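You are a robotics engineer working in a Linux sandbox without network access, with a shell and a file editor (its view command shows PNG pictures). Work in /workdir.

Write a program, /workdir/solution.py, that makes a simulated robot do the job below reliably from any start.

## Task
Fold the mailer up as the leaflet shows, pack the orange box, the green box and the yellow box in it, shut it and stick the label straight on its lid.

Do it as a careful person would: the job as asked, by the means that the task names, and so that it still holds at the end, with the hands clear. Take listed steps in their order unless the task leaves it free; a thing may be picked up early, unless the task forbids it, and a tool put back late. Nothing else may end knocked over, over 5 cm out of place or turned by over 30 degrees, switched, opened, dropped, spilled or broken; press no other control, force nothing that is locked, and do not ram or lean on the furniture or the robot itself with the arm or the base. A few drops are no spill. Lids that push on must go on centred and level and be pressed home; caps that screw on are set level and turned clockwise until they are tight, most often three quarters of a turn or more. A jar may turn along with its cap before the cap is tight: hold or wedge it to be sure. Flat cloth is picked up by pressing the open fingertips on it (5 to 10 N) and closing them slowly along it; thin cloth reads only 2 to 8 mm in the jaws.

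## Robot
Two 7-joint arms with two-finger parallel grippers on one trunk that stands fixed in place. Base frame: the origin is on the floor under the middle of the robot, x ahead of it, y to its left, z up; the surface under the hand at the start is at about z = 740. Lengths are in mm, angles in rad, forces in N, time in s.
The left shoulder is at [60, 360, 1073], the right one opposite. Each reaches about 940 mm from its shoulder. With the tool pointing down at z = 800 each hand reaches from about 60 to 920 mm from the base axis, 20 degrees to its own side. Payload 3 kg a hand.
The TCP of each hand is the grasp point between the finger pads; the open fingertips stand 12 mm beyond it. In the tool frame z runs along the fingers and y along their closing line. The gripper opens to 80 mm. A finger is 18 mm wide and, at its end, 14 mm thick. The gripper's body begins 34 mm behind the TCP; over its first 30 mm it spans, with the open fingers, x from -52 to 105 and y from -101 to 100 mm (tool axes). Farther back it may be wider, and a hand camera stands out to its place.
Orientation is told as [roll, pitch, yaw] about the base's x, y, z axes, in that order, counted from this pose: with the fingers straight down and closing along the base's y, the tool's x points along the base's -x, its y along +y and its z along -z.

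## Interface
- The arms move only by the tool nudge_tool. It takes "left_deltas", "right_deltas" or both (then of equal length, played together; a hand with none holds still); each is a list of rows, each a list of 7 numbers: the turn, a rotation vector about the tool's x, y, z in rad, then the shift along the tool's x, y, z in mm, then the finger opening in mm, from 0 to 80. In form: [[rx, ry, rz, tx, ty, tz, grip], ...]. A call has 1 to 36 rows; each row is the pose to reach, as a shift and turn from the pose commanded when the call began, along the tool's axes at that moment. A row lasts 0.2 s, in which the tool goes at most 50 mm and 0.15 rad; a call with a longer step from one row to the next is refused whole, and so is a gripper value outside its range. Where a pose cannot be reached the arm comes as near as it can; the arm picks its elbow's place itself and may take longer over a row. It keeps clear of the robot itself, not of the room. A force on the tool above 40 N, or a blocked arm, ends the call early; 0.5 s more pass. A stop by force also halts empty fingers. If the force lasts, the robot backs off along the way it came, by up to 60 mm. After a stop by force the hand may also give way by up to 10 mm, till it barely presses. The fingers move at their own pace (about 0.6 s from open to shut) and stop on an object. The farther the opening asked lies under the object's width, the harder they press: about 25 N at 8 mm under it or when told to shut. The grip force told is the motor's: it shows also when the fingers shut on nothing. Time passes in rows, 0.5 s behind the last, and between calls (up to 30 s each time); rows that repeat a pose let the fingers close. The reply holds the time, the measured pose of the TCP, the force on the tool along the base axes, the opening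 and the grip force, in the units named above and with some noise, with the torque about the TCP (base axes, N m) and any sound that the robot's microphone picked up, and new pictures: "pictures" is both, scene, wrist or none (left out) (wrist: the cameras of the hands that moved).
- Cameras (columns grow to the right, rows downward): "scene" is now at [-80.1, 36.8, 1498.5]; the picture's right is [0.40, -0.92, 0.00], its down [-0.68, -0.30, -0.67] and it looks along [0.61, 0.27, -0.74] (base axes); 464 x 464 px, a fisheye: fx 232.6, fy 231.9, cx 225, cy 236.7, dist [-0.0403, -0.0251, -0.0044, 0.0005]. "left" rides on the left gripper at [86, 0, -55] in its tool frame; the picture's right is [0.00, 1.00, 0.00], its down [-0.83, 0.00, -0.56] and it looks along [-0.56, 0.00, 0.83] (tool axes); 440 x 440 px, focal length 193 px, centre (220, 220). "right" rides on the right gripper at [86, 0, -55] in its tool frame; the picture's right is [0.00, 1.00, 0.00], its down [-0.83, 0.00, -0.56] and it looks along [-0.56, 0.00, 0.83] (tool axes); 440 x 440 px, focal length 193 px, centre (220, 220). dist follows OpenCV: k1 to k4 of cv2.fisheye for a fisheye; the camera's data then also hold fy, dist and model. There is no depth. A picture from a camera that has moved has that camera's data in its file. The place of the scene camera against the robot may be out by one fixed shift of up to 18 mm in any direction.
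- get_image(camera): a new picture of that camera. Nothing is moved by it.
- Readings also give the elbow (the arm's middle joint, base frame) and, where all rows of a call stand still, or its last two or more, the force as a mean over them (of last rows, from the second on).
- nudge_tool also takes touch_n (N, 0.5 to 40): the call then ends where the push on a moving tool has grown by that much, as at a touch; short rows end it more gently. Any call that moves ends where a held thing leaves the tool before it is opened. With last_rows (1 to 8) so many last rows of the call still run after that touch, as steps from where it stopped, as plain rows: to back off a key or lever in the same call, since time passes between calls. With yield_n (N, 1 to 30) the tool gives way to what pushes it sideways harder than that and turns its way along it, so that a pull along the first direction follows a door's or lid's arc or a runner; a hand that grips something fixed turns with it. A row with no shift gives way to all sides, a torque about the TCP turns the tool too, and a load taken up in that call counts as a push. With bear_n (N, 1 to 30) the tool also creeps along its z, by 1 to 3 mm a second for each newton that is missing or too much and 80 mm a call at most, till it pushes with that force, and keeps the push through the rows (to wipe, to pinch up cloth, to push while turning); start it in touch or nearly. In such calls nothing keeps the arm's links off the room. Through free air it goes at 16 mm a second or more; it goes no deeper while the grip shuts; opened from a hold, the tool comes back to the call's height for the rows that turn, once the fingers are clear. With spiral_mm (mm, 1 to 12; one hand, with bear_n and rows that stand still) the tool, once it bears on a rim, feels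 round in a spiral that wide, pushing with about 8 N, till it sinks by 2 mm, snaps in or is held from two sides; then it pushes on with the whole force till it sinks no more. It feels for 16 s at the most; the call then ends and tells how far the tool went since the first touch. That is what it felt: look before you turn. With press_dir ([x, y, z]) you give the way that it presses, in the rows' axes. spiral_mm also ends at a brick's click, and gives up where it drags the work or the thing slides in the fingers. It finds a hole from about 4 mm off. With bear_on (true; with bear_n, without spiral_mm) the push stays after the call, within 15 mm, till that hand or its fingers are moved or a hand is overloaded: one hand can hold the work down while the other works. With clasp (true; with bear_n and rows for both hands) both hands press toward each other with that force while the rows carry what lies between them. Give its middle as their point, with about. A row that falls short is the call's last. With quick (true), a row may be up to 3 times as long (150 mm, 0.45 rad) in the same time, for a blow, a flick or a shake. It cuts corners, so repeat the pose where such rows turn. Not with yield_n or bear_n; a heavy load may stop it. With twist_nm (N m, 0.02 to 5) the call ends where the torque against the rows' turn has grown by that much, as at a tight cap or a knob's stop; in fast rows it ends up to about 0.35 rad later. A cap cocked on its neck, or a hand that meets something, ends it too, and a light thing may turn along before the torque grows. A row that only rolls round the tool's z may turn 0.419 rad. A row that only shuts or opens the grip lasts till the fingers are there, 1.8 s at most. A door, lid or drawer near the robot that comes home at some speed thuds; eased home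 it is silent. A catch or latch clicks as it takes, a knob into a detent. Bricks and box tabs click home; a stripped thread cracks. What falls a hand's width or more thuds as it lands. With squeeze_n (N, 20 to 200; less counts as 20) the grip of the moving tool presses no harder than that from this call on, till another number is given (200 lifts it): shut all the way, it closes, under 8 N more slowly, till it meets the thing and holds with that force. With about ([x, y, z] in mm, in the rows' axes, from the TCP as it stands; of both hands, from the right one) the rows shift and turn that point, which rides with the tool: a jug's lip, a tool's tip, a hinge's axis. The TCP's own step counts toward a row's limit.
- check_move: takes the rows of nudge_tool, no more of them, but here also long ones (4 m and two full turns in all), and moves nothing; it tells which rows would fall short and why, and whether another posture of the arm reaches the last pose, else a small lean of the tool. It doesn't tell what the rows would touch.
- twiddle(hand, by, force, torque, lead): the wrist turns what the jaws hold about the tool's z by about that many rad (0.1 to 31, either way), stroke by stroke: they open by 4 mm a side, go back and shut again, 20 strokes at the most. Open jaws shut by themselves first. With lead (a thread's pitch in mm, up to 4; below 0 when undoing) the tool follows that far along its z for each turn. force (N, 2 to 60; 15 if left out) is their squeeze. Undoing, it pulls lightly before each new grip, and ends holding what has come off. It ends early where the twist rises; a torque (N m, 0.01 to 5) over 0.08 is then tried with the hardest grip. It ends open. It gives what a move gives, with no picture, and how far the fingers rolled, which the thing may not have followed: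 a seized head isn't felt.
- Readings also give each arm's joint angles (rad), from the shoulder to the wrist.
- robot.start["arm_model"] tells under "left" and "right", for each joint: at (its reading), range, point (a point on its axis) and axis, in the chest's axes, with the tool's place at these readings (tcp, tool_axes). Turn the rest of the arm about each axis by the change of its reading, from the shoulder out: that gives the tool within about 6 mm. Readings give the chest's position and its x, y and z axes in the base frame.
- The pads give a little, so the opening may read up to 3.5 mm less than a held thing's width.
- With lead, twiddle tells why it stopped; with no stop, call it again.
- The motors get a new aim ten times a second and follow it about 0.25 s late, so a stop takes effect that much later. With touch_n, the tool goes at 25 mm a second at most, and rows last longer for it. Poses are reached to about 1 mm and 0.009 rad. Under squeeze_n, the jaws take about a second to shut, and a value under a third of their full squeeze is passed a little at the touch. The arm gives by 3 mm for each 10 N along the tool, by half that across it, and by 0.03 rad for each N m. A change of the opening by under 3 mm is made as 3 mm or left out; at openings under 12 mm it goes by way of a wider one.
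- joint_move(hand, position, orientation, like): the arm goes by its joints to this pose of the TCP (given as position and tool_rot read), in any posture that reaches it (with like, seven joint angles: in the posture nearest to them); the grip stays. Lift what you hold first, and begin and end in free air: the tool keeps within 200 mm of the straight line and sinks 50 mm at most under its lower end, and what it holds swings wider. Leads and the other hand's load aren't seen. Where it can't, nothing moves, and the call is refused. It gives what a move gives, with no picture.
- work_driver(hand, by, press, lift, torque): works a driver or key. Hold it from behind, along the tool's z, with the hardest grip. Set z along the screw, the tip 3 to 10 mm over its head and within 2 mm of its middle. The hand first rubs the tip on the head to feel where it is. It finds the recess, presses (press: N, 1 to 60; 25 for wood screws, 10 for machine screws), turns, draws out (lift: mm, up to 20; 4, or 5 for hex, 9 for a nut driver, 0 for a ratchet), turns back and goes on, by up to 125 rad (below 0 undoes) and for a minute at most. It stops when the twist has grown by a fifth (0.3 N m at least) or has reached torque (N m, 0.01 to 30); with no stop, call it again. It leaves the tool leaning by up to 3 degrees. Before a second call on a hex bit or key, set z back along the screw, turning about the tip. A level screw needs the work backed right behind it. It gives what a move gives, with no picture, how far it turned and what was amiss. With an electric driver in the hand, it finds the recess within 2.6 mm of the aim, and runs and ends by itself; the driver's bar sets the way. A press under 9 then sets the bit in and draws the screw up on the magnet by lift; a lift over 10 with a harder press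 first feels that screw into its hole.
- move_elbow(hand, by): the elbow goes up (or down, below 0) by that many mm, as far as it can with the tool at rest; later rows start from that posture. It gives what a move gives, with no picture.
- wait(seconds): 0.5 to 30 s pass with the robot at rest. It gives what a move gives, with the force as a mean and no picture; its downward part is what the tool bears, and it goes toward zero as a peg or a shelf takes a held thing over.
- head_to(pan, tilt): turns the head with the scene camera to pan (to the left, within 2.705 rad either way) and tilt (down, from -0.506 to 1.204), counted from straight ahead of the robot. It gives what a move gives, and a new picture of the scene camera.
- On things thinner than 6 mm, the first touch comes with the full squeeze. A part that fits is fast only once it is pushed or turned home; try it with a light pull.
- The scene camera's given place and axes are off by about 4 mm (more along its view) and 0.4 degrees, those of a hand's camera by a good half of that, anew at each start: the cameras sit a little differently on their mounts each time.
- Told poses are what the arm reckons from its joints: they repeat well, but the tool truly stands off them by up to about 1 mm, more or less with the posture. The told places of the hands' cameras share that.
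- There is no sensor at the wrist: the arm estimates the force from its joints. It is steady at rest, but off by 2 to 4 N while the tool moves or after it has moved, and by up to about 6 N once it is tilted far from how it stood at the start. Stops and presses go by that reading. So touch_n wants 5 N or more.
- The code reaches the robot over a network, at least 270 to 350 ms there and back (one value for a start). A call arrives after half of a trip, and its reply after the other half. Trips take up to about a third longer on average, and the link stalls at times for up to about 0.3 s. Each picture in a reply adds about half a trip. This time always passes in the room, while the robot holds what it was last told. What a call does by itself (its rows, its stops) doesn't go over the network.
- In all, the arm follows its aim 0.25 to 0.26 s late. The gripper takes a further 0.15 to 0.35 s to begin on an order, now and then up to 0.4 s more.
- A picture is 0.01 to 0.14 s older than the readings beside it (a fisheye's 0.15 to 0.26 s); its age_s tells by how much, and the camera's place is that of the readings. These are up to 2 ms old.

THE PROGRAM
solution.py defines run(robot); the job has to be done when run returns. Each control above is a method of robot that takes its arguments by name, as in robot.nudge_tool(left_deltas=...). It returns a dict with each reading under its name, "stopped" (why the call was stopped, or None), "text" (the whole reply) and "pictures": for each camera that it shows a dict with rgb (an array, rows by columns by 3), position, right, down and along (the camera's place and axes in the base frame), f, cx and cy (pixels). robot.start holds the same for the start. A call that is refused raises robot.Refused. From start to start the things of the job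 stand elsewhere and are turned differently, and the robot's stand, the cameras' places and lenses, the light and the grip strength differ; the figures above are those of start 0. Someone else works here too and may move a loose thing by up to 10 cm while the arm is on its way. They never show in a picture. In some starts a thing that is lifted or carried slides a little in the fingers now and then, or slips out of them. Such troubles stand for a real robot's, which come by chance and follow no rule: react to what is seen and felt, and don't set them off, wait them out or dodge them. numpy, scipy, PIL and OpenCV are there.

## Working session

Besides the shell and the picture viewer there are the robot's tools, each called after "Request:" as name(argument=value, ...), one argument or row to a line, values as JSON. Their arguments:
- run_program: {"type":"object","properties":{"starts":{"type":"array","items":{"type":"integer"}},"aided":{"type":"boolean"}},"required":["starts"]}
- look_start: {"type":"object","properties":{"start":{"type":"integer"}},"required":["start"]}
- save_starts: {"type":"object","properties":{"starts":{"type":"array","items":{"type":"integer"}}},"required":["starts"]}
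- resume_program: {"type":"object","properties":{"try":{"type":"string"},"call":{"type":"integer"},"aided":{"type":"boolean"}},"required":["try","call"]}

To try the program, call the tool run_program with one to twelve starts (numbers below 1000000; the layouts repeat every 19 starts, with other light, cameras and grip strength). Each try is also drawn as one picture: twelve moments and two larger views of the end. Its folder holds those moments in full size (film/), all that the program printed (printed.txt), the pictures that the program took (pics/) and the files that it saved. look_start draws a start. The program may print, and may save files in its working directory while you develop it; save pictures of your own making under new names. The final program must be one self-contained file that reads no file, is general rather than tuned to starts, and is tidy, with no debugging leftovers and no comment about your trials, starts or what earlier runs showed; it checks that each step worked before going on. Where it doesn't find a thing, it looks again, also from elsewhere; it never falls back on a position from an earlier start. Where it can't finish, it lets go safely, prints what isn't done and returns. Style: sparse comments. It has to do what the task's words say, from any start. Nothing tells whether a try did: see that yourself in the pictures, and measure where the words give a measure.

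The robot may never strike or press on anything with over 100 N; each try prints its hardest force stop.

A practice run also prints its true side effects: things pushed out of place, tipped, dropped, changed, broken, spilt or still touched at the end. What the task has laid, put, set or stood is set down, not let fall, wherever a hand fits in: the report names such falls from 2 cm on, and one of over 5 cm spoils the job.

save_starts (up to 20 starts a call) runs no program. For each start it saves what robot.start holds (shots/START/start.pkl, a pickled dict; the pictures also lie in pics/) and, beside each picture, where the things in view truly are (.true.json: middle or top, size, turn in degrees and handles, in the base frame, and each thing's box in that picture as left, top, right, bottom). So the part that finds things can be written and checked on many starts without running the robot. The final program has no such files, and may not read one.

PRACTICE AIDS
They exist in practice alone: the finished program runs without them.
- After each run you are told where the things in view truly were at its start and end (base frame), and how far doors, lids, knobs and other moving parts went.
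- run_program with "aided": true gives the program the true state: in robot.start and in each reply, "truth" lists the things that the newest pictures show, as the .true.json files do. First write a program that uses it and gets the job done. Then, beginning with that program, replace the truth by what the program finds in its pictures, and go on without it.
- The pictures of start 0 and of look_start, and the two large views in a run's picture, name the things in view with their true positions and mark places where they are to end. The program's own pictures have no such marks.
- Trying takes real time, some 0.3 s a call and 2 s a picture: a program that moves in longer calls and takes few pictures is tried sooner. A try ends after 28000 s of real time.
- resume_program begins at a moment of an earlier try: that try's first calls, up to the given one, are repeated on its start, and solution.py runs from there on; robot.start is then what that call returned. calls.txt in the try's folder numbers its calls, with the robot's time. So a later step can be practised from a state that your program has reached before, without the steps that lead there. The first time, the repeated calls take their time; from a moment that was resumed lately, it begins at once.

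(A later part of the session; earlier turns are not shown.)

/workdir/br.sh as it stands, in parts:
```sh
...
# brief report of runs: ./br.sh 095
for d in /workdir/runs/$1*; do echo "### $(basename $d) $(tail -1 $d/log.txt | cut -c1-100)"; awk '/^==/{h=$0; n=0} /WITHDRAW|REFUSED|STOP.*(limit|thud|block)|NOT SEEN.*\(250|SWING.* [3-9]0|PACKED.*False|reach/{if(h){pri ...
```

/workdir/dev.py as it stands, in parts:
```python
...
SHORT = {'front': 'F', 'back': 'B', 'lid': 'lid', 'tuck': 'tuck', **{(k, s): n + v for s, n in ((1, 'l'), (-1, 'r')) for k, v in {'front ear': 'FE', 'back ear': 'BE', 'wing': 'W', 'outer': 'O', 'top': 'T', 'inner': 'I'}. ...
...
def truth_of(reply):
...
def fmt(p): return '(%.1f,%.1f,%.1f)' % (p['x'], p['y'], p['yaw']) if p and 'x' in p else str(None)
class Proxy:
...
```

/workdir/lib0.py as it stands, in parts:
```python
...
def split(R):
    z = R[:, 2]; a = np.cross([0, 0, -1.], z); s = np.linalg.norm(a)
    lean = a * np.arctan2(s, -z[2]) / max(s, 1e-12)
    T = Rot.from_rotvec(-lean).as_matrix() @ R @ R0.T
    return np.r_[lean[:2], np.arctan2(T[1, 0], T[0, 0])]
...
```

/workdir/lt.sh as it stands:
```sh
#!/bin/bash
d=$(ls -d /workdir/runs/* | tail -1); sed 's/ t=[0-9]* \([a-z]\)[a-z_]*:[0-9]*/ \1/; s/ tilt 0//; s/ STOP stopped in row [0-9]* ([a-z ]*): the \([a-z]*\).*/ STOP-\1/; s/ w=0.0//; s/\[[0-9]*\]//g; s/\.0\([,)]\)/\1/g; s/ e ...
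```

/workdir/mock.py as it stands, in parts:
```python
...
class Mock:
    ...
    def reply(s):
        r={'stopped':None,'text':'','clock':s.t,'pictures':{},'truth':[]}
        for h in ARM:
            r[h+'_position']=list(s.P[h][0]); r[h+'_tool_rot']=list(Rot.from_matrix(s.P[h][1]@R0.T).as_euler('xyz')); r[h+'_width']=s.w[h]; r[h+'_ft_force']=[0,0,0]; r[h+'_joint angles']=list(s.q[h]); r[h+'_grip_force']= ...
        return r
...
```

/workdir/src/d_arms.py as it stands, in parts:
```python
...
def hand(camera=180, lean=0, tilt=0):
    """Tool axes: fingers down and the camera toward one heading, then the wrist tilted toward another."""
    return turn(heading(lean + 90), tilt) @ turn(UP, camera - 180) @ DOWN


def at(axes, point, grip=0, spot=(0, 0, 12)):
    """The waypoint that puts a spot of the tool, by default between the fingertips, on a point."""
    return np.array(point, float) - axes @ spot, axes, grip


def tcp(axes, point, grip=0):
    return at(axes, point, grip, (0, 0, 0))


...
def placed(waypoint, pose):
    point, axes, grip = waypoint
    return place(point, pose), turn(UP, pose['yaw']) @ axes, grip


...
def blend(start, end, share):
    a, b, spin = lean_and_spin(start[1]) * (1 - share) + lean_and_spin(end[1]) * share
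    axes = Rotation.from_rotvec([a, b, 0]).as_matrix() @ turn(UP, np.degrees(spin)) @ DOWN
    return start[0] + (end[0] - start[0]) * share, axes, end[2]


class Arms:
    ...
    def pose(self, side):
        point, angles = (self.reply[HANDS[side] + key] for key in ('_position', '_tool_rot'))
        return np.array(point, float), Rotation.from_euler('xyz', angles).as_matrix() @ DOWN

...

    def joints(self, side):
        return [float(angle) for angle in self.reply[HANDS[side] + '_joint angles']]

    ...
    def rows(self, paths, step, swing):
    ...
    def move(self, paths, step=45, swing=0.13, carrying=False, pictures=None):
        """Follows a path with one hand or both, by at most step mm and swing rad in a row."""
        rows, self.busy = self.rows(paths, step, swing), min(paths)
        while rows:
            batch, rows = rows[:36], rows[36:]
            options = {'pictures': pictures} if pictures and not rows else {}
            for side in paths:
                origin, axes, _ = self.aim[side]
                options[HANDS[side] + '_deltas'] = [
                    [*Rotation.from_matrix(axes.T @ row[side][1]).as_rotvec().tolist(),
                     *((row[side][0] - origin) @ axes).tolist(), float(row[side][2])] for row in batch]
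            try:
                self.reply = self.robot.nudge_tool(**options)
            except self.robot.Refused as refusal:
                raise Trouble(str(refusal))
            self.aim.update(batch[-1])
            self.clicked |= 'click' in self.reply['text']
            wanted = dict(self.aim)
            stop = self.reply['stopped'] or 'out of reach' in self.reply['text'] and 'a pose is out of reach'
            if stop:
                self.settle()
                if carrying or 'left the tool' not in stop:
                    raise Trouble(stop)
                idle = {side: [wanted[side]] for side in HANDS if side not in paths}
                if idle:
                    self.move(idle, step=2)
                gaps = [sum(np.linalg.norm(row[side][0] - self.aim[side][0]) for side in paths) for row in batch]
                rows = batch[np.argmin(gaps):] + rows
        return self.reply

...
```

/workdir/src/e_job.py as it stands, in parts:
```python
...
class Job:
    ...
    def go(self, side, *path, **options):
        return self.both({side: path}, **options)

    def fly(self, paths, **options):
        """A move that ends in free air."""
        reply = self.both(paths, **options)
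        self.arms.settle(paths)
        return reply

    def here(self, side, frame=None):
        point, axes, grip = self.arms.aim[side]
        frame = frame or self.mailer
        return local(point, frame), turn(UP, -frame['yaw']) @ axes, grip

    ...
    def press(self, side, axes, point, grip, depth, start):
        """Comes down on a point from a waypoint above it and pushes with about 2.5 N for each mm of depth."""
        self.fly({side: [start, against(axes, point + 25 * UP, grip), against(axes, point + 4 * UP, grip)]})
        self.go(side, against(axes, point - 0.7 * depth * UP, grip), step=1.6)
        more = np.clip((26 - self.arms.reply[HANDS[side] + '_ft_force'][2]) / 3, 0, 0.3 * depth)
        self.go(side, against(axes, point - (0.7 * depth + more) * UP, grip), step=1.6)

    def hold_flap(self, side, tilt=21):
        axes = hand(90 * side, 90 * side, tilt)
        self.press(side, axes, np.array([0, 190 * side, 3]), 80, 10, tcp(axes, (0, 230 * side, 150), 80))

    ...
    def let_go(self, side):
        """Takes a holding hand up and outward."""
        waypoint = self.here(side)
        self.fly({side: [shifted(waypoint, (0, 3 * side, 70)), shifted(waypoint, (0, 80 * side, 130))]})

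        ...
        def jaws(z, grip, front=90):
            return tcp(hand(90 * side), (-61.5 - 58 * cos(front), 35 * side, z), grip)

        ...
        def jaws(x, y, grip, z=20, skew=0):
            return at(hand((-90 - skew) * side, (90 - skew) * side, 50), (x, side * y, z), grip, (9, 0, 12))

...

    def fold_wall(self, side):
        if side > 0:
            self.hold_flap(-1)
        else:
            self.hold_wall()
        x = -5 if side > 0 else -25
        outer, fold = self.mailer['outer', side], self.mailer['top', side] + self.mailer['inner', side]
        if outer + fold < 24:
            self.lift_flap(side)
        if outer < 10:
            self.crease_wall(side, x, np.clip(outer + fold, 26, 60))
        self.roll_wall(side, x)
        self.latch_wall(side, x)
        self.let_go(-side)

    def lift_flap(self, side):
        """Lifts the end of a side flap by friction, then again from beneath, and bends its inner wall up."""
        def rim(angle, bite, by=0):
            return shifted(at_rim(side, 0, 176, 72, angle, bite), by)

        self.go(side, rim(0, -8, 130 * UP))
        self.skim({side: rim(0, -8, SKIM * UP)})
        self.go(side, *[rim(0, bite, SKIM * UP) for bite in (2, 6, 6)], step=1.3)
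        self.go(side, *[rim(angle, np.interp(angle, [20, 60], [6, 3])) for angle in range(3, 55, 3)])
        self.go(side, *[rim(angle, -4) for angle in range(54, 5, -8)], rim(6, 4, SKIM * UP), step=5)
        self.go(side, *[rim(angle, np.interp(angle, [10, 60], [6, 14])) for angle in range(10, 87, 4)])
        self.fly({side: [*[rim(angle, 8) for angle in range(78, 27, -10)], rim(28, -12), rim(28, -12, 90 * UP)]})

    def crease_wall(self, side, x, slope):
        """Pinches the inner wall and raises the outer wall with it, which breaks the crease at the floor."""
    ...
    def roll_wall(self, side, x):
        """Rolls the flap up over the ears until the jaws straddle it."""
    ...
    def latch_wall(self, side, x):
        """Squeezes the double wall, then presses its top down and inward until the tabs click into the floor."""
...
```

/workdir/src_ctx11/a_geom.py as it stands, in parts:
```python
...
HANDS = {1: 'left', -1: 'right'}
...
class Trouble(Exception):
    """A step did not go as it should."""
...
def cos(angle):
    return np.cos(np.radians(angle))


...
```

```bash
cd /workdir && for r in 109_start39 109_start57 109_start61 109_start63; do echo $r; sed -n '/^== 8/,/^== 9/p' runs/$r/log.txt | grep -E "roll_wall:111[56]|latch_wall|let_go|SEEN|WITHD" | cut -c1-150 | sed 's/stopped in //; s/the commanded.*//' | head -24; done; ls runs/109_start58/film
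```

```text
109_start39
121 t=447 roll_wall:1115  l[10] e=1.2,0.0,0.3 w=41.9 lF=-2,1,5 rF=-2,-2,24 
122 t=449 roll_wall:1116  l[4] e=0.4,-1.3,-0.1 w=20.7 g=5 lF=-2,-6,3 rF=-1,1,24 
123 t=451 latch_wall:1126  r[1] e=-0.1,-0.1,3.5 w=79.7 STOP row 1 (left hand): the held thing left the tool; 
124 t=452 latch_wall:1126  l[1] e=0.4,0.0,0.0 w=21.1 g=3 
125 t=453 latch_wall:1126  r[1] e=-0.1,0.4,3.4 w=79.7 rF=-2,2,10 
126 t=455 latch_wall:1127  l[6] e=0.1,0.9,-0.6 w=10.5 g=23 rF=-0,2,9 
127 t=460 latch_wall:1135  l[11] e=1.0,-1.4,-0.5 w=15.2 g=5 rF=1,5,10 
128 t=463 latch_wall:1136  l[12] e=1.7,-1.0,10.1 w=15.6 g=6 lF=-6,3,30 rF=2,5,9  heard: click, click
129 t=466 let_go:754  lF=-7,3,30 r[5] e=0.9,0.1,-0.2 w=79.7 
130 t=472 latch_wall:1140  lF=-4,3,24 r[22] e=-1.2,-0.3,0.2 w=0.0 
131 t=474 latch_wall:1141  lF=-3,2,24 r[8] e=0.4,-0.3,-0.0 w=0.0 rF=2,5,3 
132 t=477 latch_wall:1145  l[12] e=0.3,0.4,-0.8 w=30.4 
133 t=479 latch_wall:1147  r[3] e=-1.1,1.8,0.1 w=0.0 
134 t=481 let_go:754  r[5] e=0.7,-0.2,0.2 w=0.0 
   SEEN (473.7,59.2,-0.9) true (472.0,61.0,-1.0) tilt 0 ov=0.94 F=92/? B=92/91 lFE=85/? lBE=81/? lO=89/90 lT=72/95 lI=102/86 rFE=92/89 rBE=93/88 rW=21
109_start57
121 t=454 roll_wall:1115  l[10] e=0.8,-0.5,0.3 w=42.3 rF=-0,-3,24 
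122 t=456 roll_wall:1116  l[4] e=0.8,-1.4,0.0 w=20.4 g=4 lF=1,-7,1 rF=-0,-4,24 
123 t=457 latch_wall:1126  lF=1,-6,0 r[1] e=0.6,0.5,3.2 w=80.1 rF=-2,0,10 
124 t=460 latch_wall:1127  l[6] e=0.4,0.3,-0.4 w=9.5 g=22 rF=-0,2,9 
125 t=464 latch_wall:1135  l[11] e=0.9,-3.0,-0.5 w=15.4 g=6 lF=1,-5,-2 rF=1,4,8 
126 t=466 latch_wall:1136  l[12] e=1.7,-2.8,12.2 w=13.4 g=22 STOP row 8 (left hand): the held thing left the tool; 
127 t=468 latch_wall:1136  r[3] e=1.2,1.7,3.2 w=80.1 rF=1,5,10 
128 t=471 latch_wall:1136  l[10] e=1.4,-2.9,12.1 w=13.7 g=23 lF=-7,-2,29 rF=3,5,9 
129 t=473 let_go:754  lF=-5,-2,27 r[5] e=0.2,-0.3,-0.5 w=80.1 
130 t=478 latch_wall:1140  lF=-3,-3,26 r[22] e=-0.3,-0.6,-0.9 w=0.0 
131 t=481 latch_wall:1141  lF=-5,-2,28 r[9] e=1.0,0.2,0.2 w=0.0 rF=5,1,0 
132 t=484 latch_wall:1144  l[15] e=1.7,-2.0,12.1 w=14.0 g=22 lF=-5,-2,26 
133 t=488 latch_wall:1144  l[15] e=1.7,-1.8,11.9 w=14.0 g=22 lF=-4,0,28 
134 t=493 latch_wall:1144  l[15] e=1.0,-0.2,9.8 w=16.2 g=10 lF=-6,1,26  heard: click, click
135 t=496 latch_wall:1145  l[13] e=-0.0,0.2,-0.1 w=30.2 
136 t=498 latch_wall:1147  r[3] e=0.2,0.9,1.1 w=0.0 
137 t=500 let_go:754  r[5] e=0.3,-0.1,0.5 w=0.0 
   SEEN (488.9,65.5,-0.3) true (489.0,67.0,0.0) tilt 0 ov=0.96 F=91/? B=92/92 lFE=84/? lBE=85/? lO=90/90 lT=67/80 lI=103/99 rFE=87/86 rBE=90/87 rW=21/
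109_start61
128 t=474 roll_wall:1115  l[10] e=0.4,-0.6,0.6 w=42.2 rF=-2,-4,24 
129 t=476 roll_wall:1116  l[4] e=0.1,-3.1,0.0 w=20.2 g=8 lF=0,-7,2 rF=-2,-4,25 
130 t=477 latch_wall:1126  r[1] e=0.1,-0.3,3.5 w=80.0 STOP row 1 (left hand): the held thing left the tool; 
131 t=478 latch_wall:1126  l[1] e=0.9,-0.7,-0.2 w=20.2 
132 t=479 latch_wall:1126  r[1] e=0.1,-0.1,3.2 w=80.0 rF=-3,-1,10 
133 t=481 latch_wall:1127  l[6] e=0.4,0.4,-0.2 w=10.2 g=26 rF=-2,0,9 
134 t=485 latch_wall:1135  l[11] e=0.4,-2.1,1.1 w=13.1 g=25 lF=-2,-6,-1 rF=-2,3,9 
135 t=489 latch_wall:1136  l[12] e=1.4,-1.4,12.8 w=13.1 g=24 STOP row 12 (left hand): the force on the tool passed its limit at 41 N (the r
   WITHDRAW row 12 (left hand): the force on the tool passed  attempt:1374 <lambda>:1421 fold_wall:1067 latch_wall:1136 go:711 both:708 mov
   SEEN (408.7,71.7,-13.8) true (409.0,72.0,-14.0) tilt 0 ov=0.96 F=91/? B=76/78 lFE=90/87 lBE=91/87 lO=51/50 lT=57/32 lI=45/74 rFE=89/? rBE=90/87 rW=
   SEEN (447.9,199.0,-0.1) true (448.0,199.0,0.0) tilt 0 ov=0.97 F=91/? B=77/78 lFE=90/? lBE=91/87 lO=49/50 lT=57/32 lI=46/74 rFE=89/87 rBE=90/87 rW=2
152 t=551 roll_wall:1115  l[10] e=1.0,-0.0,0.6 w=42.6 g=2 lF=-0,1,4 rF=-4,-3,22 
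153 t=552 roll_wall:1116  l[4] e=0.7,-3.6,0.4 w=29.4 g=24 lF=-0,-12,1 rF=-3,0,21 
154 t=554 latch_wall:1126  lF=1,-5,3 r[1] e=0.4,1.2,3.2 w=80.0 rF=-2,-1,8 
155 t=556 latch_wall:1127  l[6] e=0.8,-0.8,-0.6 w=22.7 g=23 rF=1,3,6 
156 t=560 latch_wall:1133  l[13] e=1.1,0.8,0.1 w=9.3 g=24 rF=-0,-5,6 
157 t=563 latch_wall:1135  l[11] e=0.8,-0.8,-0.4 w=15.7 g=5 lF=-1,-5,-1 rF=-0,0,5 
158 t=567 latch_wall:1136  l[12] e=1.4,-0.4,11.8 w=15.4 g=6 lF=-10,3,36 rF=1,1,4 
159 t=569 let_go:754  lF=-7,2,35 r[5] e=0.0,1.5,-0.6 w=80.0 
160 t=575 latch_wall:1140  lF=-6,3,35 r[22] e=0.5,-0.5,1.6 w=0.0 
161 t=577 latch_wall:1141  lF=-6,2,35 r[9] e=0.5,0.9,-0.1 w=0.0 
162 t=581 latch_wall:1144  l[15] e=2.2,-1.4,11.7 w=16.0 g=7 lF=-7,3,35 
163 t=585 latch_wall:1144  l[15] e=2.3,-1.4,11.7 w=16.0 g=8 lF=-7,3,35 
164 t=589 latch_wall:1144  l[15] e=2.3,-1.2,9.8 w=16.0 g=9 lF=-6,0,32  heard: click, click
109_start63
127 t=476 roll_wall:1115  l[10] e=0.6,0.3,0.8 w=42.1 rF=-1,-0,24 
128 t=478 roll_wall:1116  l[4] e=0.4,0.6,-0.1 w=20.3 STOP row 4 (left hand): the held thing left the tool; 
129 t=480 roll_wall:1116  r[5] e=1.7,-1.3,9.0 w=80.0 rF=-3,-1,28 
130 t=481 roll_wall:1116  l[1] e=0.4,0.2,0.3 w=20.7 g=2 rF=-4,-2,28 
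131 t=482 latch_wall:1126  r[1] e=0.0,0.0,3.3 w=80.0 rF=-2,1,13 
132 t=485 latch_wall:1127  l[6] e=-0.2,0.8,0.4 w=9.4 g=18 lF=-2,5,-2 rF=-2,1,13 
133 t=489 latch_wall:1135  l[11] e=0.1,-1.7,-0.1 w=14.8 g=5 rF=-1,4,12 
134 t=492 latch_wall:1136  l[12] e=0.3,-0.8,12.3 w=13.3 g=27 STOP row 8 (left hand): the held thing left the tool; 
135 t=493 latch_wall:1136  r[2] e=0.3,1.1,3.1 w=80.0 rF=-2,3,11 
136 t=496 latch_wall:1136  l[10] e=1.8,-1.6,12.7 w=13.3 g=27 STOP row 10 (left hand): the force on the tool passed its limit at 40 N (the r
   WITHDRAW row 10 (left hand): the force on the tool passed  attempt:1374 <lambda>:1421 fold_wall:1067 latch_wall:1136 go:711 both:708 mov
   NOT SEEN span None true (431.0,182.0,-31.0) F=91 B=80 lFE=89 lBE=87 lO=50 lT=33 lI=74 rW=24
   SEEN (431.7,181.9,-31.4) true (431.0,182.0,-31.0) tilt 0 ov=0.97 F=93/91 B=80/80 lFE=90/89 lBE=88/87 lO=50/50 lT=23/33 lI=82/74 rFE=87/? rBE=89/? r
   SEEN (448.4,114.0,0.1) true (448.0,115.0,0.0) tilt 0 ov=0.97 F=91/? B=78/77 lFE=90/? lBE=88/87 lO=50/50 lT=23/33 lI=82/74 rFE=87/84 rBE=89/86 rW=25
153 t=561 roll_wall:1115  l[10] e=-0.3,-0.5,0.1 w=42.1 rF=-5,3,25 
154 t=563 roll_wall:1116  l[4] e=-0.4,-3.0,0.5 w=24.2 g=25 lF=-0,-6,0 rF=-4,3,25 
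155 t=564 latch_wall:1126  lF=-1,-4,1 r[1] e=0.1,0.1,3.3 w=80.0 rF=-2,4,10 
156 t=567 latch_wall:1127  l[6] e=-0.2,0.2,0.0 w=9.8 g=26 rF=-1,3,9 
157 t=571 latch_wall:1135  l[11] e=0.0,-2.0,0.6 w=15.6 g=7 lF=-1,-5,-2 rF=-1,3,9 
158 t=574 latch_wall:1136  l[12] e=0.7,-1.2,11.8 w=14.8 g=6 lF=-6,1,37 rF=1,4,8 
159 t=575 let_go:754  lF=-7,-2,14 r[5] e=-0.2,78.7,-123.6 w=80.0 STOP row 2 (left hand): the force on the tool passed its limit at 41 N (th
   WITHDRAW row 2 (left hand): the force on the tool passed i attempt:1374 <lambda>:1421 fold_wall:1067 latch_wall:1139 let_go:754 fly:715 
   SEEN (408.0,146.2,-14.2) true (408.0,146.0,-14.0) tilt 0 ov=0.96 F=92/? B=75/76 lFE=89/90 lBE=90/86 lO=52/51 lT=48/33 lI=100/74 rFE=87/? rBE=90/85 
   SEEN (446.6,114.1,-0.1) true (447.0,115.0,0.0) tilt 0 ov=0.96 F=91/? B=76/77 lFE=89/? lBE=90/86 lO=51/51 lT=46/33 lI=100/74 rFE=87/84 rBE=90/85 rW=
00_0s.png
01_15s.png
02_43s.png
03_76s.png
04_102s.png
05_136s.png
06_208s.png
07_263s.png
08_316s.png
09_382s.png
10_503s.png
11_552s.png
```

View /workdir/runs/109_start58/film.png

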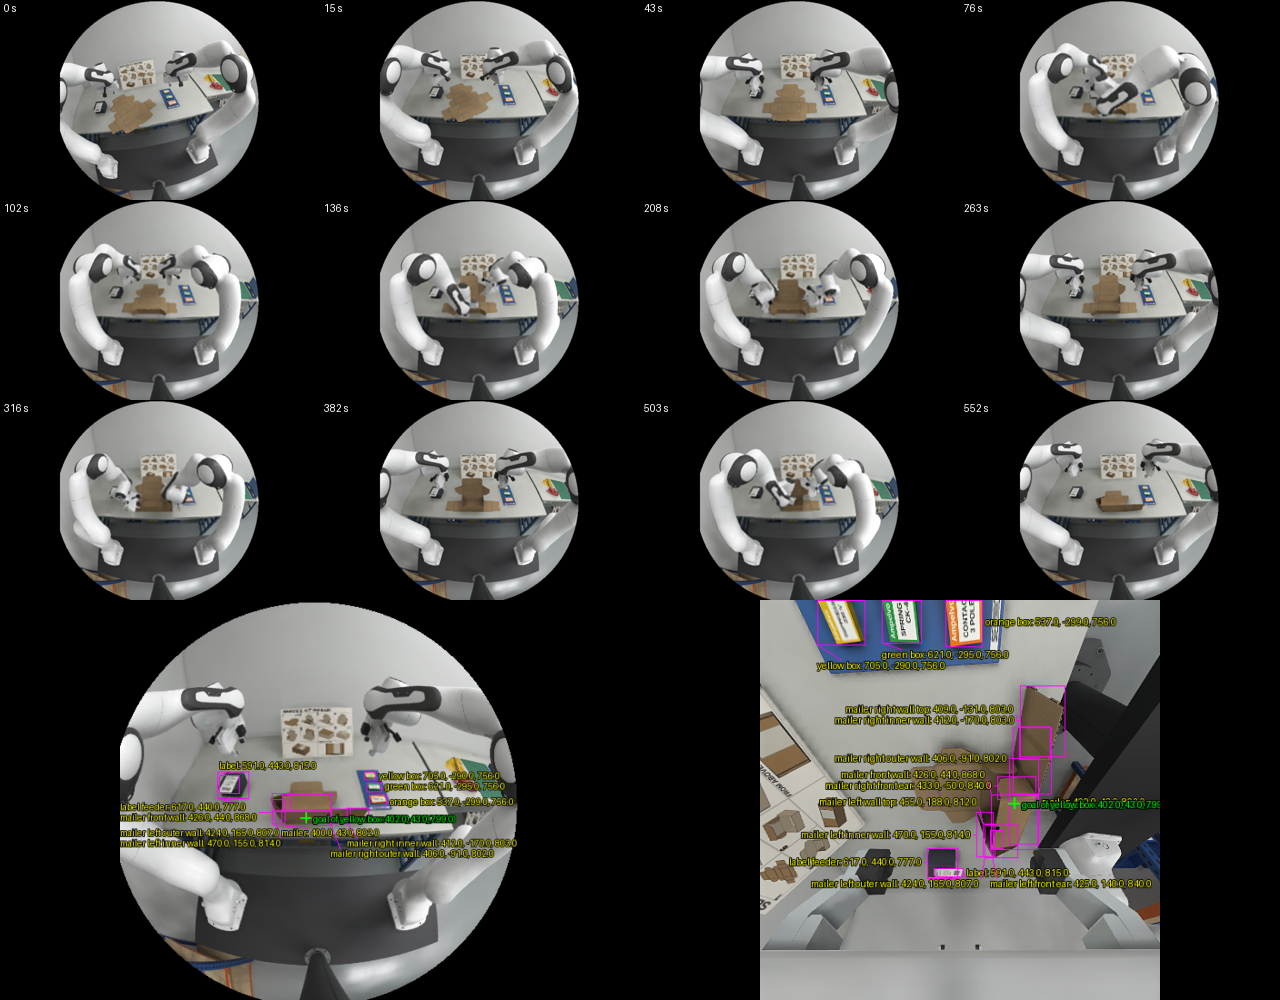

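```bash
cd /workdir && cat > snap.py <<'E'

def run(robot):
    r = robot.start; print({k: r[k] for k in r if k.split('_')[-1] in ('position', 'width', 'force', 'rot') and 'chest' not in k})
    T = {}
    for c in ('scene', 'left', 'right'): T.update(truth_of(robot.get_image(camera=c)))
    print(fmt(T), 'tilt', T.get('tilt'), *['%s=%.1f' % (n, T[k]) for k, n in SHORT.items() if abs(T.get(k, 0)) > 2.5])
E
python3 build.py x=snap.py; sed -n '/^== 7/,/^== 8/p' runs/109_start58/log.txt | grep SEEN; grep -c . runs/109_start58/calls.txt
```

```text
   SEEN (473.7,54.4,-0.2) true (473.0,54.0,0.0) tilt 0 ov=0.95 F=93/? B=87/85 lFE=89/88 lBE=89/87 rFE=91/91 rBE=89/86 rW=21/23 cpu 0.5
148
```

Request:
resume_program(
  try="109_start58",
  call=138,
  aided=true,
)

```text
start 58: the program ran to its end; ended at 501 s after 3 calls; force stops 0; side effects: sk box lid is still touched; sk box left side is still touched; sk box left inner is still touched; sk box left roll is still touched; picture: runs/110_start58/film.png
truly, at the start (base frame, mm): mailer middle [483.0, 99.0, 741.0], turned -61.0 degrees; orange box middle [537.0, -299.0, 756.0], turned -84.0 degrees; mailer inside top [486.0, 101.0, 743.0], turned -61.0 degrees; green box middle [621.0, -295.0, 756.0], turned -91.0 degrees; yellow box middle [705.0, -290.0, 756.0], turned -85.0 degrees; label middle [591.0, 443.0, 815.0], turned -96.0 degrees; mailer left lid wing middle [597.0, 294.0, 741.0], turned to 0.0 degrees (shut 90.0, open 0.0); mailer left back ear middle [507.0, 254.0, 741.0], turned to 0.0 degrees (shut 90.0, open 0.0); mailer lid middle [652.0, 195.0, 741.0], turned to -0.0 degrees (shut 90.0, open 0.0); mailer back wall middle [568.0, 147.0, 741.0], turned to -0.0 degrees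 (shut 90.0, open 0.0); service kit board middle [622.0, -295.0, 744.0], turned -87.0 degrees; label feeder middle [617.0, 440.0, 777.0], turned -96.0 degrees; mailer left outer wall middle [417.0, 217.0, 741.0], turned to 0.0 degrees (shut 90.0, open 0.0); mailer left wall top middle [397.0, 252.0, 741.0], turned to 0.0 degrees (shut 90.0, open 0.0); mailer tuck flap middle [733.0, 240.0, 741.0], turned to -0.0 degrees (shut 90.0, open 0.0); mailer left inner wall middle [378.0, 286.0, 741.0], turned to 0.0 degrees (shut 90.0, open 0.0)
truly, at the end (base frame, mm): mailer middle [475.0, 60.0, 741.0], turned -90.0 degrees; orange box middle [537.0, -299.0, 756.0], turned -84.0 degrees; mailer inside top [479.0, 60.0, 743.0], turned -90.0 degrees; green box middle [621.0, -295.0, 756.0], turned -91.0 degrees; yellow box middle [705.0, -290.0, 756.0], turned -85.0 degrees; label middle [591.0, 443.0, 815.0], turned -96.0 degrees; mailer left inner wall middle [476.0, 152.0, 781.0], turned to 110.7 degrees (shut 90.0, open 0.0); mailer left outer wall middle [476.0, 158.0, 778.0], turned to 90.0 degrees (shut 90.0, open 0.0); mailer left front ear middle [443.0, 155.0, 776.0], turned to 89.6 degrees (shut 90.0, open 0.0); mailer left wall top middle [476.0, 155.0, 816.0], turned to 69.3 degrees (shut 90.0, open 0.0); mailer right lid wing middle [521.0, -53.0, 874.0], turned to 23.4 degrees (shut 90.0, open 0.0); mailer right back ear middle [507.0, -37.0, 776.0], turned to 85.9 degrees (shut 90.0, open 0.0); mailer lid middle [533.0, 59.0, 874.0], turned to 1.3 degrees (shut 90.0, open 0.0); mailer back wall middle [536.0, 59.0, 778.0], turned to 91.0 degrees (shut 90.0, open 0.0); mailer front wall middle [414.0, 60.0, 778.0], turned to 91.1 degrees (shut 90.0, open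 0.0); mailer left lid wing middle [534.0, 174.0, 874.0], turned to -1.3 degrees (shut 90.0, open 0.0)
truly, parts that move: mailer left lid wing turns from 90 (shut) to 0 (open) degrees: 0 at the start, -1.3 to 5.9 on the way, -1.3 at the end; mailer left back ear turns from 90 (shut) to 0 (open) degrees: 0 at the start, -19.1 to 147.5 on the way, 89.6 at the end; mailer lid turns from 90 (shut) to 0 (open) degrees: -0 at the start, -1.8 to 10.3 on the way, 1.3 at the end; mailer back wall turns from 90 (shut) to 0 (open) degrees: -0 at the start, -0 to 144.4 on the way, 91 at the end; mailer left outer wall turns from 90 (shut) to 0 (open) degrees: 0 at the start, -1.2 to 90.4 on the way, 90 at the end; mailer left wall top turns from 90 (shut) to 0 (open) degrees: 0 at the start, -0.9 to 69.3 on the way, 69.3 at the end; mailer tuck flap turns from 90 (shut) to 0 (open) degrees: -0 at the start, -1.2 to -0 on the way, -0.9 at the end; mailer left inner wall turns from 90 (shut) to 0 (open) degrees: 0 at the start, 0 to 135.4 on the way, 110.7 at the end
{'left_position': [470.8, 153.2, 782.0], 'left_tool_rot': [0.384, -0.01, -0.009], 'left_ft_force': [-7.0, -0.2, 28.0], 'left_width': 16.7, 'left_grip_force': 9.1, 'right_position': [555.0, -26.0, 839.2], 'right_tool_rot': [0.81, 1.103, -0.188], 'right_ft_force': [1.6, -2.1, 1.6], 'right_width': 0.0, 'right_grip_force': 18.5}
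(475.0,60.0,0.0) tilt 0 F=91.1 B=91.0 lFE=89.6 lBE=89.6 lO=90.0 lT=69.3 lI=110.7 rFE=91.1 rBE=85.9 rW=23.4
```

```bash
cd /workdir && cat > x1.py <<'E'

def run(robot):
    global PX
    PX = px = Proxy(robot, 138); px.start = dict(robot.start, pictures={})
    job = px.job = Job(px)
    job.mailer.update(x=473.7, y=54.4, yaw=-0.2)
    side, x = 1, -5
    def palm(z, tilt=0, grip=0):
        return at(hand(180, -90 * side, tilt), (x, side * 95, z - 20), grip, (0, 0, -14))
    job.arms.aim[1] = placed(palm(64.5, 22, 14), job.mailer)
    def do(z, tilt, grip):
        try: r = job.go(1, *[palm(z, tilt, grip)] * 3, step=1.6, swing=0.05, pictures='wrist')
        except Trouble as e: print('stop', str(e)[:70]); r = job.arms.reply
        T = truth_of(r); O, t, I = (T.get((k, 1), np.nan) for k in ('outer', 'top', 'inner'))
        print(z, tilt, grip, 'F', r['left_ft_force'], 'w', r['left_width'], 'g', r['left_grip_force'], 'O,T,I', O, t, I, 'y=%.2f' % (98.5 + 73 * cos(O) + 6.8 * cos(O + t) + 74 * cos(O + t + I)), job.arms.clicked)
        return job.arms.clicked
    for a in SEQ:
        if do(*a): break
SEQ = [(64.5, 22, 14), (64.5, 22, 17.2), (64.5, 22, 20.5), (64.5, 22, 24), (69, 22, 24), (64.5, 22, 24), (73, 18, 14), (64.5, 18, 14), (63, 18, 14), (61.5, 18, 14), (60, 18, 14), (58.5, 18, 14)]
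E
python3 build.py x=x1.py
```

```text
(no output)
```

Request:
resume_program(
  try="109_start58",
  call=138,
  aided=true,
)

```text
start 58: the program ran to its end; ended at 523 s after 10 calls; force stops 0; side effects: sk box back is still touched; sk box lid is still touched; sk box left side is still touched; sk box left inner is still touched; sk box left roll is still touched; picture: runs/111_start58/film.png
truly, at the start (base frame, mm): mailer middle [483.0, 99.0, 741.0], turned -61.0 degrees; orange box middle [537.0, -299.0, 756.0], turned -84.0 degrees; mailer inside top [486.0, 101.0, 743.0], turned -61.0 degrees; green box middle [621.0, -295.0, 756.0], turned -91.0 degrees; yellow box middle [705.0, -290.0, 756.0], turned -85.0 degrees; label middle [591.0, 443.0, 815.0], turned -96.0 degrees; mailer left lid wing middle [597.0, 294.0, 741.0], turned to 0.0 degrees (shut 90.0, open 0.0); mailer left back ear middle [507.0, 254.0, 741.0], turned to 0.0 degrees (shut 90.0, open 0.0); mailer lid middle [652.0, 195.0, 741.0], turned to -0.0 degrees (shut 90.0, open 0.0); mailer back wall middle [568.0, 147.0, 741.0], turned to -0.0 degrees (shut 90.0, open 0.0); service kit board middle [622.0, -295.0, 744.0], turned -87.0 degrees; label feeder middle [617.0, 440.0, 777.0], turned -96.0 degrees; mailer left outer wall middle [417.0, 217.0, 741.0], turned to 0.0 degrees (shut 90.0, open 0.0); mailer left wall top middle [397.0, 252.0, 741.0], turned to 0.0 degrees (shut 90.0, open 0.0); mailer tuck flap middle [733.0, 240.0, 741.0], turned to -0.0 degrees (shut 90.0, open 0.0); mailer left inner wall middle [378.0, 286.0, 741.0], turned to 0.0 degrees (shut 90.0, open 0.0)
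truly, at the end (base frame, mm): mailer middle [476.0, 55.0, 753.0], turned -90.0 degrees; orange box middle [537.0, -299.0, 756.0], turned -84.0 degrees; mailer inside top [480.0, 56.0, 755.0], turned -90.0 degrees; green box middle [621.0, -295.0, 756.0], turned -91.0 degrees; yellow box middle [705.0, -290.0, 756.0], turned -85.0 degrees; label middle [591.0, 443.0, 815.0], turned -96.0 degrees; mailer left inner wall middle [476.0, 151.0, 780.0], turned to 100.2 degrees (shut 90.0, open 0.0); mailer left outer wall middle [476.0, 158.0, 778.0], turned to 89.8 degrees (shut 90.0, open 0.0); mailer left front ear middle [443.0, 154.0, 776.0], turned to 89.6 degrees (shut 90.0, open 0.0); mailer left wall top middle [476.0, 159.0, 815.0], turned to 80.1 degrees (shut 90.0, open 0.0); mailer right back ear middle [508.0, -37.0, 799.0], turned to 85.7 degrees (shut 90.0, open 0.0); mailer right lid wing middle [522.0, -40.0, 898.0], turned to 23.4 degrees (shut 90.0, open 0.0); mailer back wall middle [536.0, 59.0, 789.0], turned to 91.0 degrees (shut 90.0, open 0.0); mailer front wall middle [415.0, 60.0, 789.0], turned to 91.0 degrees (shut 90.0, open 0.0); mailer lid middle [534.0, 71.0, 885.0], turned to 1.1 degrees (shut 90.0, open 0.0); mailer left lid wing middle [535.0, 185.0, 871.0], turned to -1.3 degrees (shut 90.0, open 0.0)
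truly, parts that move: mailer left lid wing turns from 90 (shut) to 0 (open) degrees: 0 at the start, -1.4 to 0 on the way, -1.3 at the end; mailer left back ear turns from 90 (shut) to 0 (open) degrees: 0 at the start, 0 to 0 on the way, 0 at the end; mailer lid turns from 90 (shut) to 0 (open) degrees: -0 at the start, -0 to 1.4 on the way, 1.1 at the end; mailer back wall turns from 90 (shut) to 0 (open) degrees: -0 at the start, -0 to 91 on the way, 91 at the end; mailer left outer wall turns from 90 (shut) to 0 (open) degrees: 0 at the start, 0 to 90.4 on the way, 89.8 at the end; mailer left wall top turns from 90 (shut) to 0 (open) degrees: 0 at the start, 0 to 80.1 on the way, 80.1 at the end; mailer tuck flap turns from 90 (shut) to 0 (open) degrees: -0 at the start, -0 to -0 on the way, -0 at the end; mailer left inner wall turns from 90 (shut) to 0 (open) degrees: 0 at the start, 0 to 119.9 on the way, 100.2 at the end
64.5 22 14 F [-6.9, -0.5, 28.3] w 16.7 g 9.2 O,T,I 90.0 69.3 110.7 y=92.14 False
64.5 22 17.2 F [-2.8, -0.3, 3.6] w 16.3 g 19.8 O,T,I 90.4 59.7 119.9 y=92.10 False
64.5 22 20.5 F [-0.7, -1.3, -0.4] w 19.7 g 0.6 O,T,I 90.3 57.4 119.5 y=88.76 False
64.5 22 24 F [-0.4, -3.1, 0.3] w 24.1 g 0.3 O,T,I 89.9 56.5 115.9 y=83.05 False
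69 22 24 F [-2.8, -1.2, 13.0] w 24.8 g 2.6 O,T,I 89.5 71.3 102.1 y=83.57 False
64.5 22 24 F [-2.8, -0.1, 23.0] w 25.2 g 3.3 O,T,I 89.5 72.3 100.8 y=83.15 False
73 18 14 F [1.3, -2.1, 4.6] w 18.0 g 14.0 O,T,I 90.0 68.6 111.4 y=92.17 False
64.5 18 14 F [-3.3, 1.8, 26.5] w 18.0 g 14.7 O,T,I 90.0 69.4 110.6 y=92.13 False
63 18 14 F [-5.2, 3.0, 30.0] w 18.4 g 15.1 O,T,I 89.8 76.3 103.9 y=92.15 False
61.5 18 14 F [-3.7, 1.6, 32.8] w 18.7 g 15.4 O,T,I 89.8 80.1 100.2 y=92.19 True
```

```bash
cd /workdir && sed -n '/^== 10/,/WITHDRAW/p' runs/109_start62/log.txt | cut -c1-200; for r in runs/109_start* runs/104_start*; do [ -f $r/log.txt ] && echo $(basename $r) $(grep -m2 -E "lift_back:[0-9]+ +l\[" $r/log.txt | tail -1 | cut -c1-10 >/dev/null; grep -E "lift_back" $r/log.txt | sed -n '3,5p' | grep -oE "l\[[0-9]+\] e=[^ ]*|lF=[^ ]*") '| wall' $(sed -n '/^== 10/,/^== 11/p' $r/log.txt | grep -E "press:" | sed -n '2,3p' | grep -oE "e=[^ ]*|lF=[^ ]*"); done; grep -n "row 2 (left" -A0 runs/109_start62/log.txt | head -1; 
```

```text
== 10 fold and lock the right wall call 167
   ROOM right wall now 3 best (485.8,110.0,0.0) 22
168 t=594 drag:892  l[9] e=0.0,-0.1,0.6 w=36.5 r[9] e=0.0,-0.6,-1.4 w=80.2 
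169 t=597 drag:893  l[10] e=0.5,0.3,-0.1 w=2.7 g=32 
170 t=600 drag:894  l[11] e=0.5,-0.0,-0.4 w=2.7 g=32 
171 t=602 drag:897  l[3] e=0.5,0.0,-0.4 w=13.7 
172 t=605 drag:898  l[10] e=0.0,0.1,-0.5 w=29.6 
173 t=607 drag:899  l[8] e=0.0,0.3,-0.4 w=29.6 
174 t=611 overview:789  l[8] e=0.3,0.0,0.0 w=80.2 r[8] e=-1.0,-0.5,1.5 w=80.2 
   SEEN (487.7,111.1,0.6) true (487.0,112.0,0.0) tilt 0 ov=0.94 F=92/? B=90/89 lFE=84/? lBE=83/? lO=90/90 lT=79/90 lI=100/90 rFE=93/90 rBE=90/86 rW=-3/-3 cpu 0.4
   ROOM right wall now 22 best (485.8,110.0,0.0) 22
175 t=617 press:733  l[17] e=0.3,-0.8,0.5 w=0.0 
176 t=619 press:734  l[8] e=0.5,1.7,3.9 w=0.0 lF=0,-0,11 
177 t=620 press:736  l[2] e=0.5,1.8,6.6 w=0.0 lF=-2,0,19 
178 t=622 lift_flap:1075  lF=-2,0,19 r[4] e=0.4,1.0,-0.5 w=0.0 
179 t=624 skim:758  lF=-1,1,19 r[4] e=-0.7,1.2,0.0 w=0.0 
180 t=626 skim:759  lF=-1,2,18 r[5] e=0.7,-0.1,-0.5 w=0.0 
181 t=629 lift_flap:1077  lF=0,2,15 r[13] e=0.6,-5.6,-0.7 w=0.0 rF=-1,-15,5 
182 t=634 lift_flap:1078  lF=1,5,14 r[18] e=1.2,-1.7,-0.1 w=0.0 rF=-2,-5,2 
183 t=638 lift_flap:1079  lF=1,4,13 r[18] e=0.4,-1.1,-0.9 w=0.0 
184 t=643 lift_flap:1080  lF=1,4,13 r[20] e=0.4,-0.8,-0.3 w=0.0 
185 t=644 lift_flap:1081  lF=1,-2,4 r[9] e=1.3,60.6,-69.9 w=0.0 STOP stopped in row 2 (left hand): the force on the tool passed its limit at 40 N (the readings
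   WITHDRAW stopped in row 2 (left hand): the force on the tool passed i attempt:1374 <lambda>:1423 fold_wall:1063 lift_flap:1081 fly:715 both:708 move:559
109_start39 l[12] e=0.7,-0.1,7.6 lF=-7,6,23 lF=-5,6,23 lF=-5,6,24 | wall e=0.5,0.3,6.2 lF=-6,3,19 e=0.6,0.2,8.4 lF=-8,3,26
109_start40 l[11] e=-0.8,-0.5,7.7 lF=-6,2,21 lF=-5,1,20 lF=-4,1,21 | wall e=0.2,0.4,5.7 lF=-5,2,21 e=0.3,0.9,7.3 lF=-5,2,25
109_start41 l[12] e=-0.6,0.3,8.1 lF=-6,5,23 lF=-4,5,23 lF=-3,6,23 | wall e=0.5,1.0,4.5 lF=-2,3,15 e=0.6,1.4,7.0 lF=-2,4,24
109_start42 l[12] e=0.4,-1.0,7.6 lF=-6,2,20 lF=-4,4,20 lF=-3,5,20 | wall e=0.9,0.3,7.2 lF=-3,-2,22 e=0.9,1.1,8.6 lF=-4,-1,28
109_start49 l[11] e=-0.0,-0.6,7.5 lF=-6,3,18 lF=-4,3,18 lF=-4,3,18 | wall e=-0.5,0.4,5.4 lF=-6,2,15 e=-0.5,0.5,8.3 lF=-8,2,23
109_start57 l[12] e=0.3,0.3,7.6 lF=-6,5,20 lF=-3,5,20 lF=-3,4,20 | wall e=0.5,1.2,5.7 lF=-4,0,17 e=0.5,1.0,8.4 lF=-4,0,26
109_start58 l[11] e=0.6,-0.4,8.2 lF=-7,2,22 lF=-5,2,21 lF=-4,3,22 | wall
109_start59 l[11] e=-0.0,0.2,7.3 lF=-4,5,21 lF=-3,4,21 lF=-2,5,20 | wall e=0.5,0.8,5.7 lF=-2,2,22 e=0.6,0.5,6.9 lF=-2,3,26
109_start60 l[13] e=0.9,0.7,7.7 lF=-4,4,24 lF=-3,4,24 lF=-2,5,24 | wall e=0.4,0.5,5.4 lF=-5,1,14 e=0.6,0.9,7.1 lF=-5,2,18
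109_start61 l[12] e=-0.0,-0.3,7.8 lF=-6,6,21 lF=-3,5,19 lF=-2,6,20 | wall e=0.9,1.1,4.1 lF=-5,-1,14 e=1.0,1.4,6.7 lF=-4,1,21
109_start62 l[12] e=0.4,-0.5,7.7 lF=-2,5,19 lF=-0,5,19 lF=0,5,19 | wall e=0.5,1.7,3.9 lF=0,-0,11 e=0.5,1.8,6.6 lF=-2,0,19
109_start63 l[12] e=0.9,0.2,7.9 l[27] e=0.1,-0.3,0.4 | wall e=-0.4,1.0,5.9 lF=-4,2,20 e=-0.3,1.0,7.7 lF=-6,2,26
104_start19 l[11] e=0.6,-0.1,7.4 lF=-5,2,18 lF=-2,2,17 lF=-1,2,16 | wall e=1.3,1.5,3.5 lF=3,-1,12 e=1.3,1.5,6.2 lF=1,-0,18
104_start23 l[11] e=1.1,-0.4,7.5 lF=-4,3,20 lF=-3,3,20 lF=-2,4,19 | wall e=0.6,0.4,6.2 lF=-4,-0,18 e=0.7,0.3,8.7 lF=-6,0,25
104_start24 l[11] e=0.5,-0.9,7.6 lF=-5,-1,16 lF=-3,-0,16 lF=-3,-0,16 | wall e=-0.3,0.4,5.7 lF=-5,3,20 e=-0.1,1.7,6.6 lF=-3,5,19
104_start26 l[11] e=-0.1,-0.7,7.6 lF=-7,2,18 lF=-5,2,18 lF=-4,3,18 | wall e=-0.1,-0.0,5.9 lF=-3,2,17 e=0.0,-0.8,8.5 lF=-5,1,25
104_start27 l[12] e=0.4,-0.5,7.5 lF=-4,3,16 lF=-2,3,15 lF=-1,4,16 | wall e=0.8,0.9,4.2 lF=1,3,10 e=0.9,0.9,6.9 lF=-1,5,17
104_start28 l[11] e=1.1,-0.9,7.6 lF=-5,5,17 lF=-3,5,16 lF=-3,5,16 | wall e=0.3,0.6,4.1 lF=-4,4,12 e=0.3,0.7,6.8 lF=-5,5,22
104_start29 l[12] e=0.8,-0.3,7.7 lF=-4,3,19 lF=-3,3,18 lF=-2,3,19 | wall e=0.1,0.9,5.9 lF=-6,1,17 e=0.2,0.6,8.6 lF=-9,2,25
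104_start34 l[12] e=0.6,-0.4,7.9 lF=-4,3,18 lF=-1,3,17 lF=-1,3,18 | wall e=0.7,1.6,4.5 lF=-2,-1,9 e=0.7,1.6,7.2 lF=-4,1,18
104_start35 l[12] e=0.5,-0.1,7.5 lF=-4,2,20 lF=-0,3,21 lF=-0,3,22 | wall e=0.2,0.9,5.6 lF=-7,0,21 e=0.8,2.0,5.4 lF=-5,1,17
104_start36 l[12] e=0.3,-0.4,7.7 lF=-6,3,19 lF=-4,2,19 lF=-3,2,19 | wall e=0.9,1.0,5.0 lF=-1,0,13 e=0.9,1.6,7.2 lF=-4,3,20
104_start37 l[12] e=0.1,-0.9,7.6 lF=-5,2,16 lF=-5,3,19 lF=-4,3,18 | wall e=0.0,0.1,5.9 lF=-1,0,15 e=0.0,-0.2,8.7 lF=-2,0,22
229:185 t=644 lift_flap:1081  lF=1,-2,4 r[9] e=1.3,60.6,-69.9 w=0.0 STOP stopped in row 2 (left hand): the force on the tool passed its limit at 40 N (the readings
```

```bash
cd /workdir && python3 - <<'E'
import re,glob,numpy as np
for f in sorted(glob.glob('runs/10[49]_start*/log.txt')):
    out=[]; 
    for l in open(f):
        if l.startswith('== 8'): out.append('L'); h='l'
        if l.startswith('== 10'): out.append('| R'); h='r'
        if 'latch_wall' in l and 'WITHD' not in l:
            m=re.search(h+r'\[(\d+)\] e=[-\d.]+,[-\d.]+,([-\d.]+) w=([\d.]+)(?: g=(\d+))?',l); F=re.search(h+r'F=([-\d]+),([-\d]+),([-\d]+)',l)
            if m and float(m[2])>7 and 'left the tool' not in l: out.append('%s/%s/g%s%s'%(m[2],'%.0f'%np.linalg.norm([float(v) for v in F.groups()]) if F else 'STOP',m[4],'*' if 'click' in l else ''))
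            elif 'click' in l: out.append('*')
    print(f.split('/')[1][:3],f.split('/')[1][9:],*out)
E
```

```text
104 19 L 10.9/29/g2 * | R 11.3/29/g8 10.2/27/g7*
104 23 L 9.9/29/g7* | R 11.0/32/g10 10.1/31/g8*
104 24 L 10.3/27/g7 | R 10.9/30/g9 10.1/26/g9*
104 26 L 10.5/22/g6 | R 11.3/30/g12 10.4/33/g9*
104 27 L 10.3/21/g6* | R 11.4/32/g8 9.9/29/g6*
104 28 L 10.1/28/g4* | R 10.9/36/g11 10.0/33/g8*
104 29 L 10.0/26/g5* | R 11.1/30/g10 10.2/27/g8*
104 34 L 10.5/23/g6* | R 11.2/29/g10 10.4/29/g7*
104 35 L 11.2/34/gNone | R 11.1/31/g8 10.1/29/g8*
104 36 L 11.6/29/g4 * | R 11.1/32/g10 10.2/27/g7*
104 37 L 10.0/24/g5* | R 10.8/30/g9 9.9/31/g8*
109 39 L 10.1/31/g6* | R 11.0/33/g10 10.5/31/g9*
109 40 L 9.9/32/g6* | R 11.4/26/g8 10.5/21/g5*
109 41 L 11.8/36/g3 * | R 11.3/34/g7 10.0/30/g7*
109 42 L 10.2/31/g6* | R * 8.3/23/g5
109 49 L 9.8/24/g5* | R 11.1/30/g9 9.7/28/g6*
109 57 L 12.1/30/g23 12.1/27/g22 11.9/28/g22 9.8/27/g10* | R 10.9/32/g6 9.8/29/g6*
109 58 L 12.9/33/g23 12.2/31/g23 12.1/30/g23 11.2/29/g7 11.5/32/g9 10.6/29/g10 10.9/30/g10 11.3/31/g11 11.0/30/g12
109 59 L 9.9/30/g6* | R 10.2/26/g8*
109 60 L 10.1/27/g6* | R 11.2/29/g11 10.2/29/g9*
109 61 L 12.8/STOP/g24 11.8/37/g6 11.7/36/g7 11.7/36/g8 9.8/33/g9* | R 11.2/28/g11 10.3/26/g8*
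109 62 L 10.0/24/g6* | R 11.2/32/g9 10.1/31/g8*
109 63 L 12.7/STOP/g27 11.8/37/g6 11.4/36/g8 8.7/25/g9* | R 11.2/35/g6 10.1/32/g8*
```

```bash
cd /workdir && python3 - <<'E'
p='src/d_arms.py'; s=open(p).read()
s=s.replace('''        """Follows a path with one hand or both, by at most step mm and swing rad in a row."""
        rows, self.busy = self.rows(paths, step, swing), min(paths)
''','''        """Follows a path with one hand or both, by at most step mm and swing rad in a row.

        Unless a load is carried it goes on after one jolt, and after card has slid in the jaws.
        """
        rows, self.busy, jolts = self.rows(paths, step, swing), min(paths), 0
''')
s=s.replace('''                if carrying or 'left the tool' not in stop:
                    raise Trouble(stop)
                idle = {side: [wanted[side]] for side in HANDS if side not in paths}
''','''                jolts += 'force' in stop
                if carrying or jolts > 1 or not ('force' in stop or 'left the tool' in stop):
                    raise Trouble(stop)
                # A stop also takes the push off a holding hand.
                idle = {side: [blend(self.aim[side], wanted[side], 1 - 0.15 * jolts)] for side in HANDS if side not in paths}
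''')
s=s.replace('''    def joints(self, side):''','''    def force(self, side):
        return np.array(self.reply[HANDS[side] + '_ft_force'])

    def joints(self, side):''')
open(p,'w').write(s)
p='src/e_job.py'; s=open(p).read()
s=s.replace("self.arms.reply[HANDS[side] + '_ft_force'][2]","self.arms.force(side)[2]")
old=s[s.index("    def fold_wall(self, side):"):s.index("    def lift_flap(self, side):")]
new='''    def fold_wall(self, side):
        hold = self.hold_wall if side < 0 else lambda: self.hold_flap(-1)
        x = -5 if side > 0 else -25
        outer, fold = self.mailer['outer', side], self.mailer['top', side] + self.mailer['inner', side]
        hold()
        if outer + fold < 24:
            self.lift_flap(side)
        if outer < 10:
            self.crease_wall(side, x, np.clip(outer + fold, 26, 60))
        self.roll_wall(side, x)
        try:
            self.latch_wall(side, x)
        except Trouble:
            # A wall that has not locked springs against the jaws and would lift the mailer with them.
            self.let_go(-side)
            hold()
            point, axes, _ = self.here(side)
            self.fly({side: [tcp(axes, self.arms.pose(side)[0], 80)] * 4}, step=10)
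            raise
        self.let_go(-side)

'''
s=s.replace(old,new)
open(p,'w').write(s)
E
grep -n "stopped in row.*force" runs/109_start61/log.txt | cut -c1-250 | head -2; grep -rhoE "STOP .{0,90}" runs/09*/log.txt runs/10*/log.txt | sed 's/row [0-9]*//; s/at [0-9]* N.*//' | sort | uniq -c
```

```text
167:135 t=489 latch_wall:1136  l[12] e=1.4,-1.4,12.8 w=13.1 g=24 STOP stopped in row 12 (left hand): the force on the tool passed its limit at 41 N (the reading
168:   WITHDRAW stopped in row 12 (left hand): the force on the tool passed  attempt:1374 <lambda>:1421 fold_wall:1067 latch_wall:1136 go:711 both:708 move:559
     11 STOP stopped in  (left hand): the force on the tool passed its limit 
     27 STOP stopped in  (left hand): the held thing left the tool; the commanded pose is now the 
      3 STOP stopped in  (right hand): the force on the tool passed its limit 
     12 STOP stopped in  (right hand): the held thing left the tool; the commanded pose is now the
```

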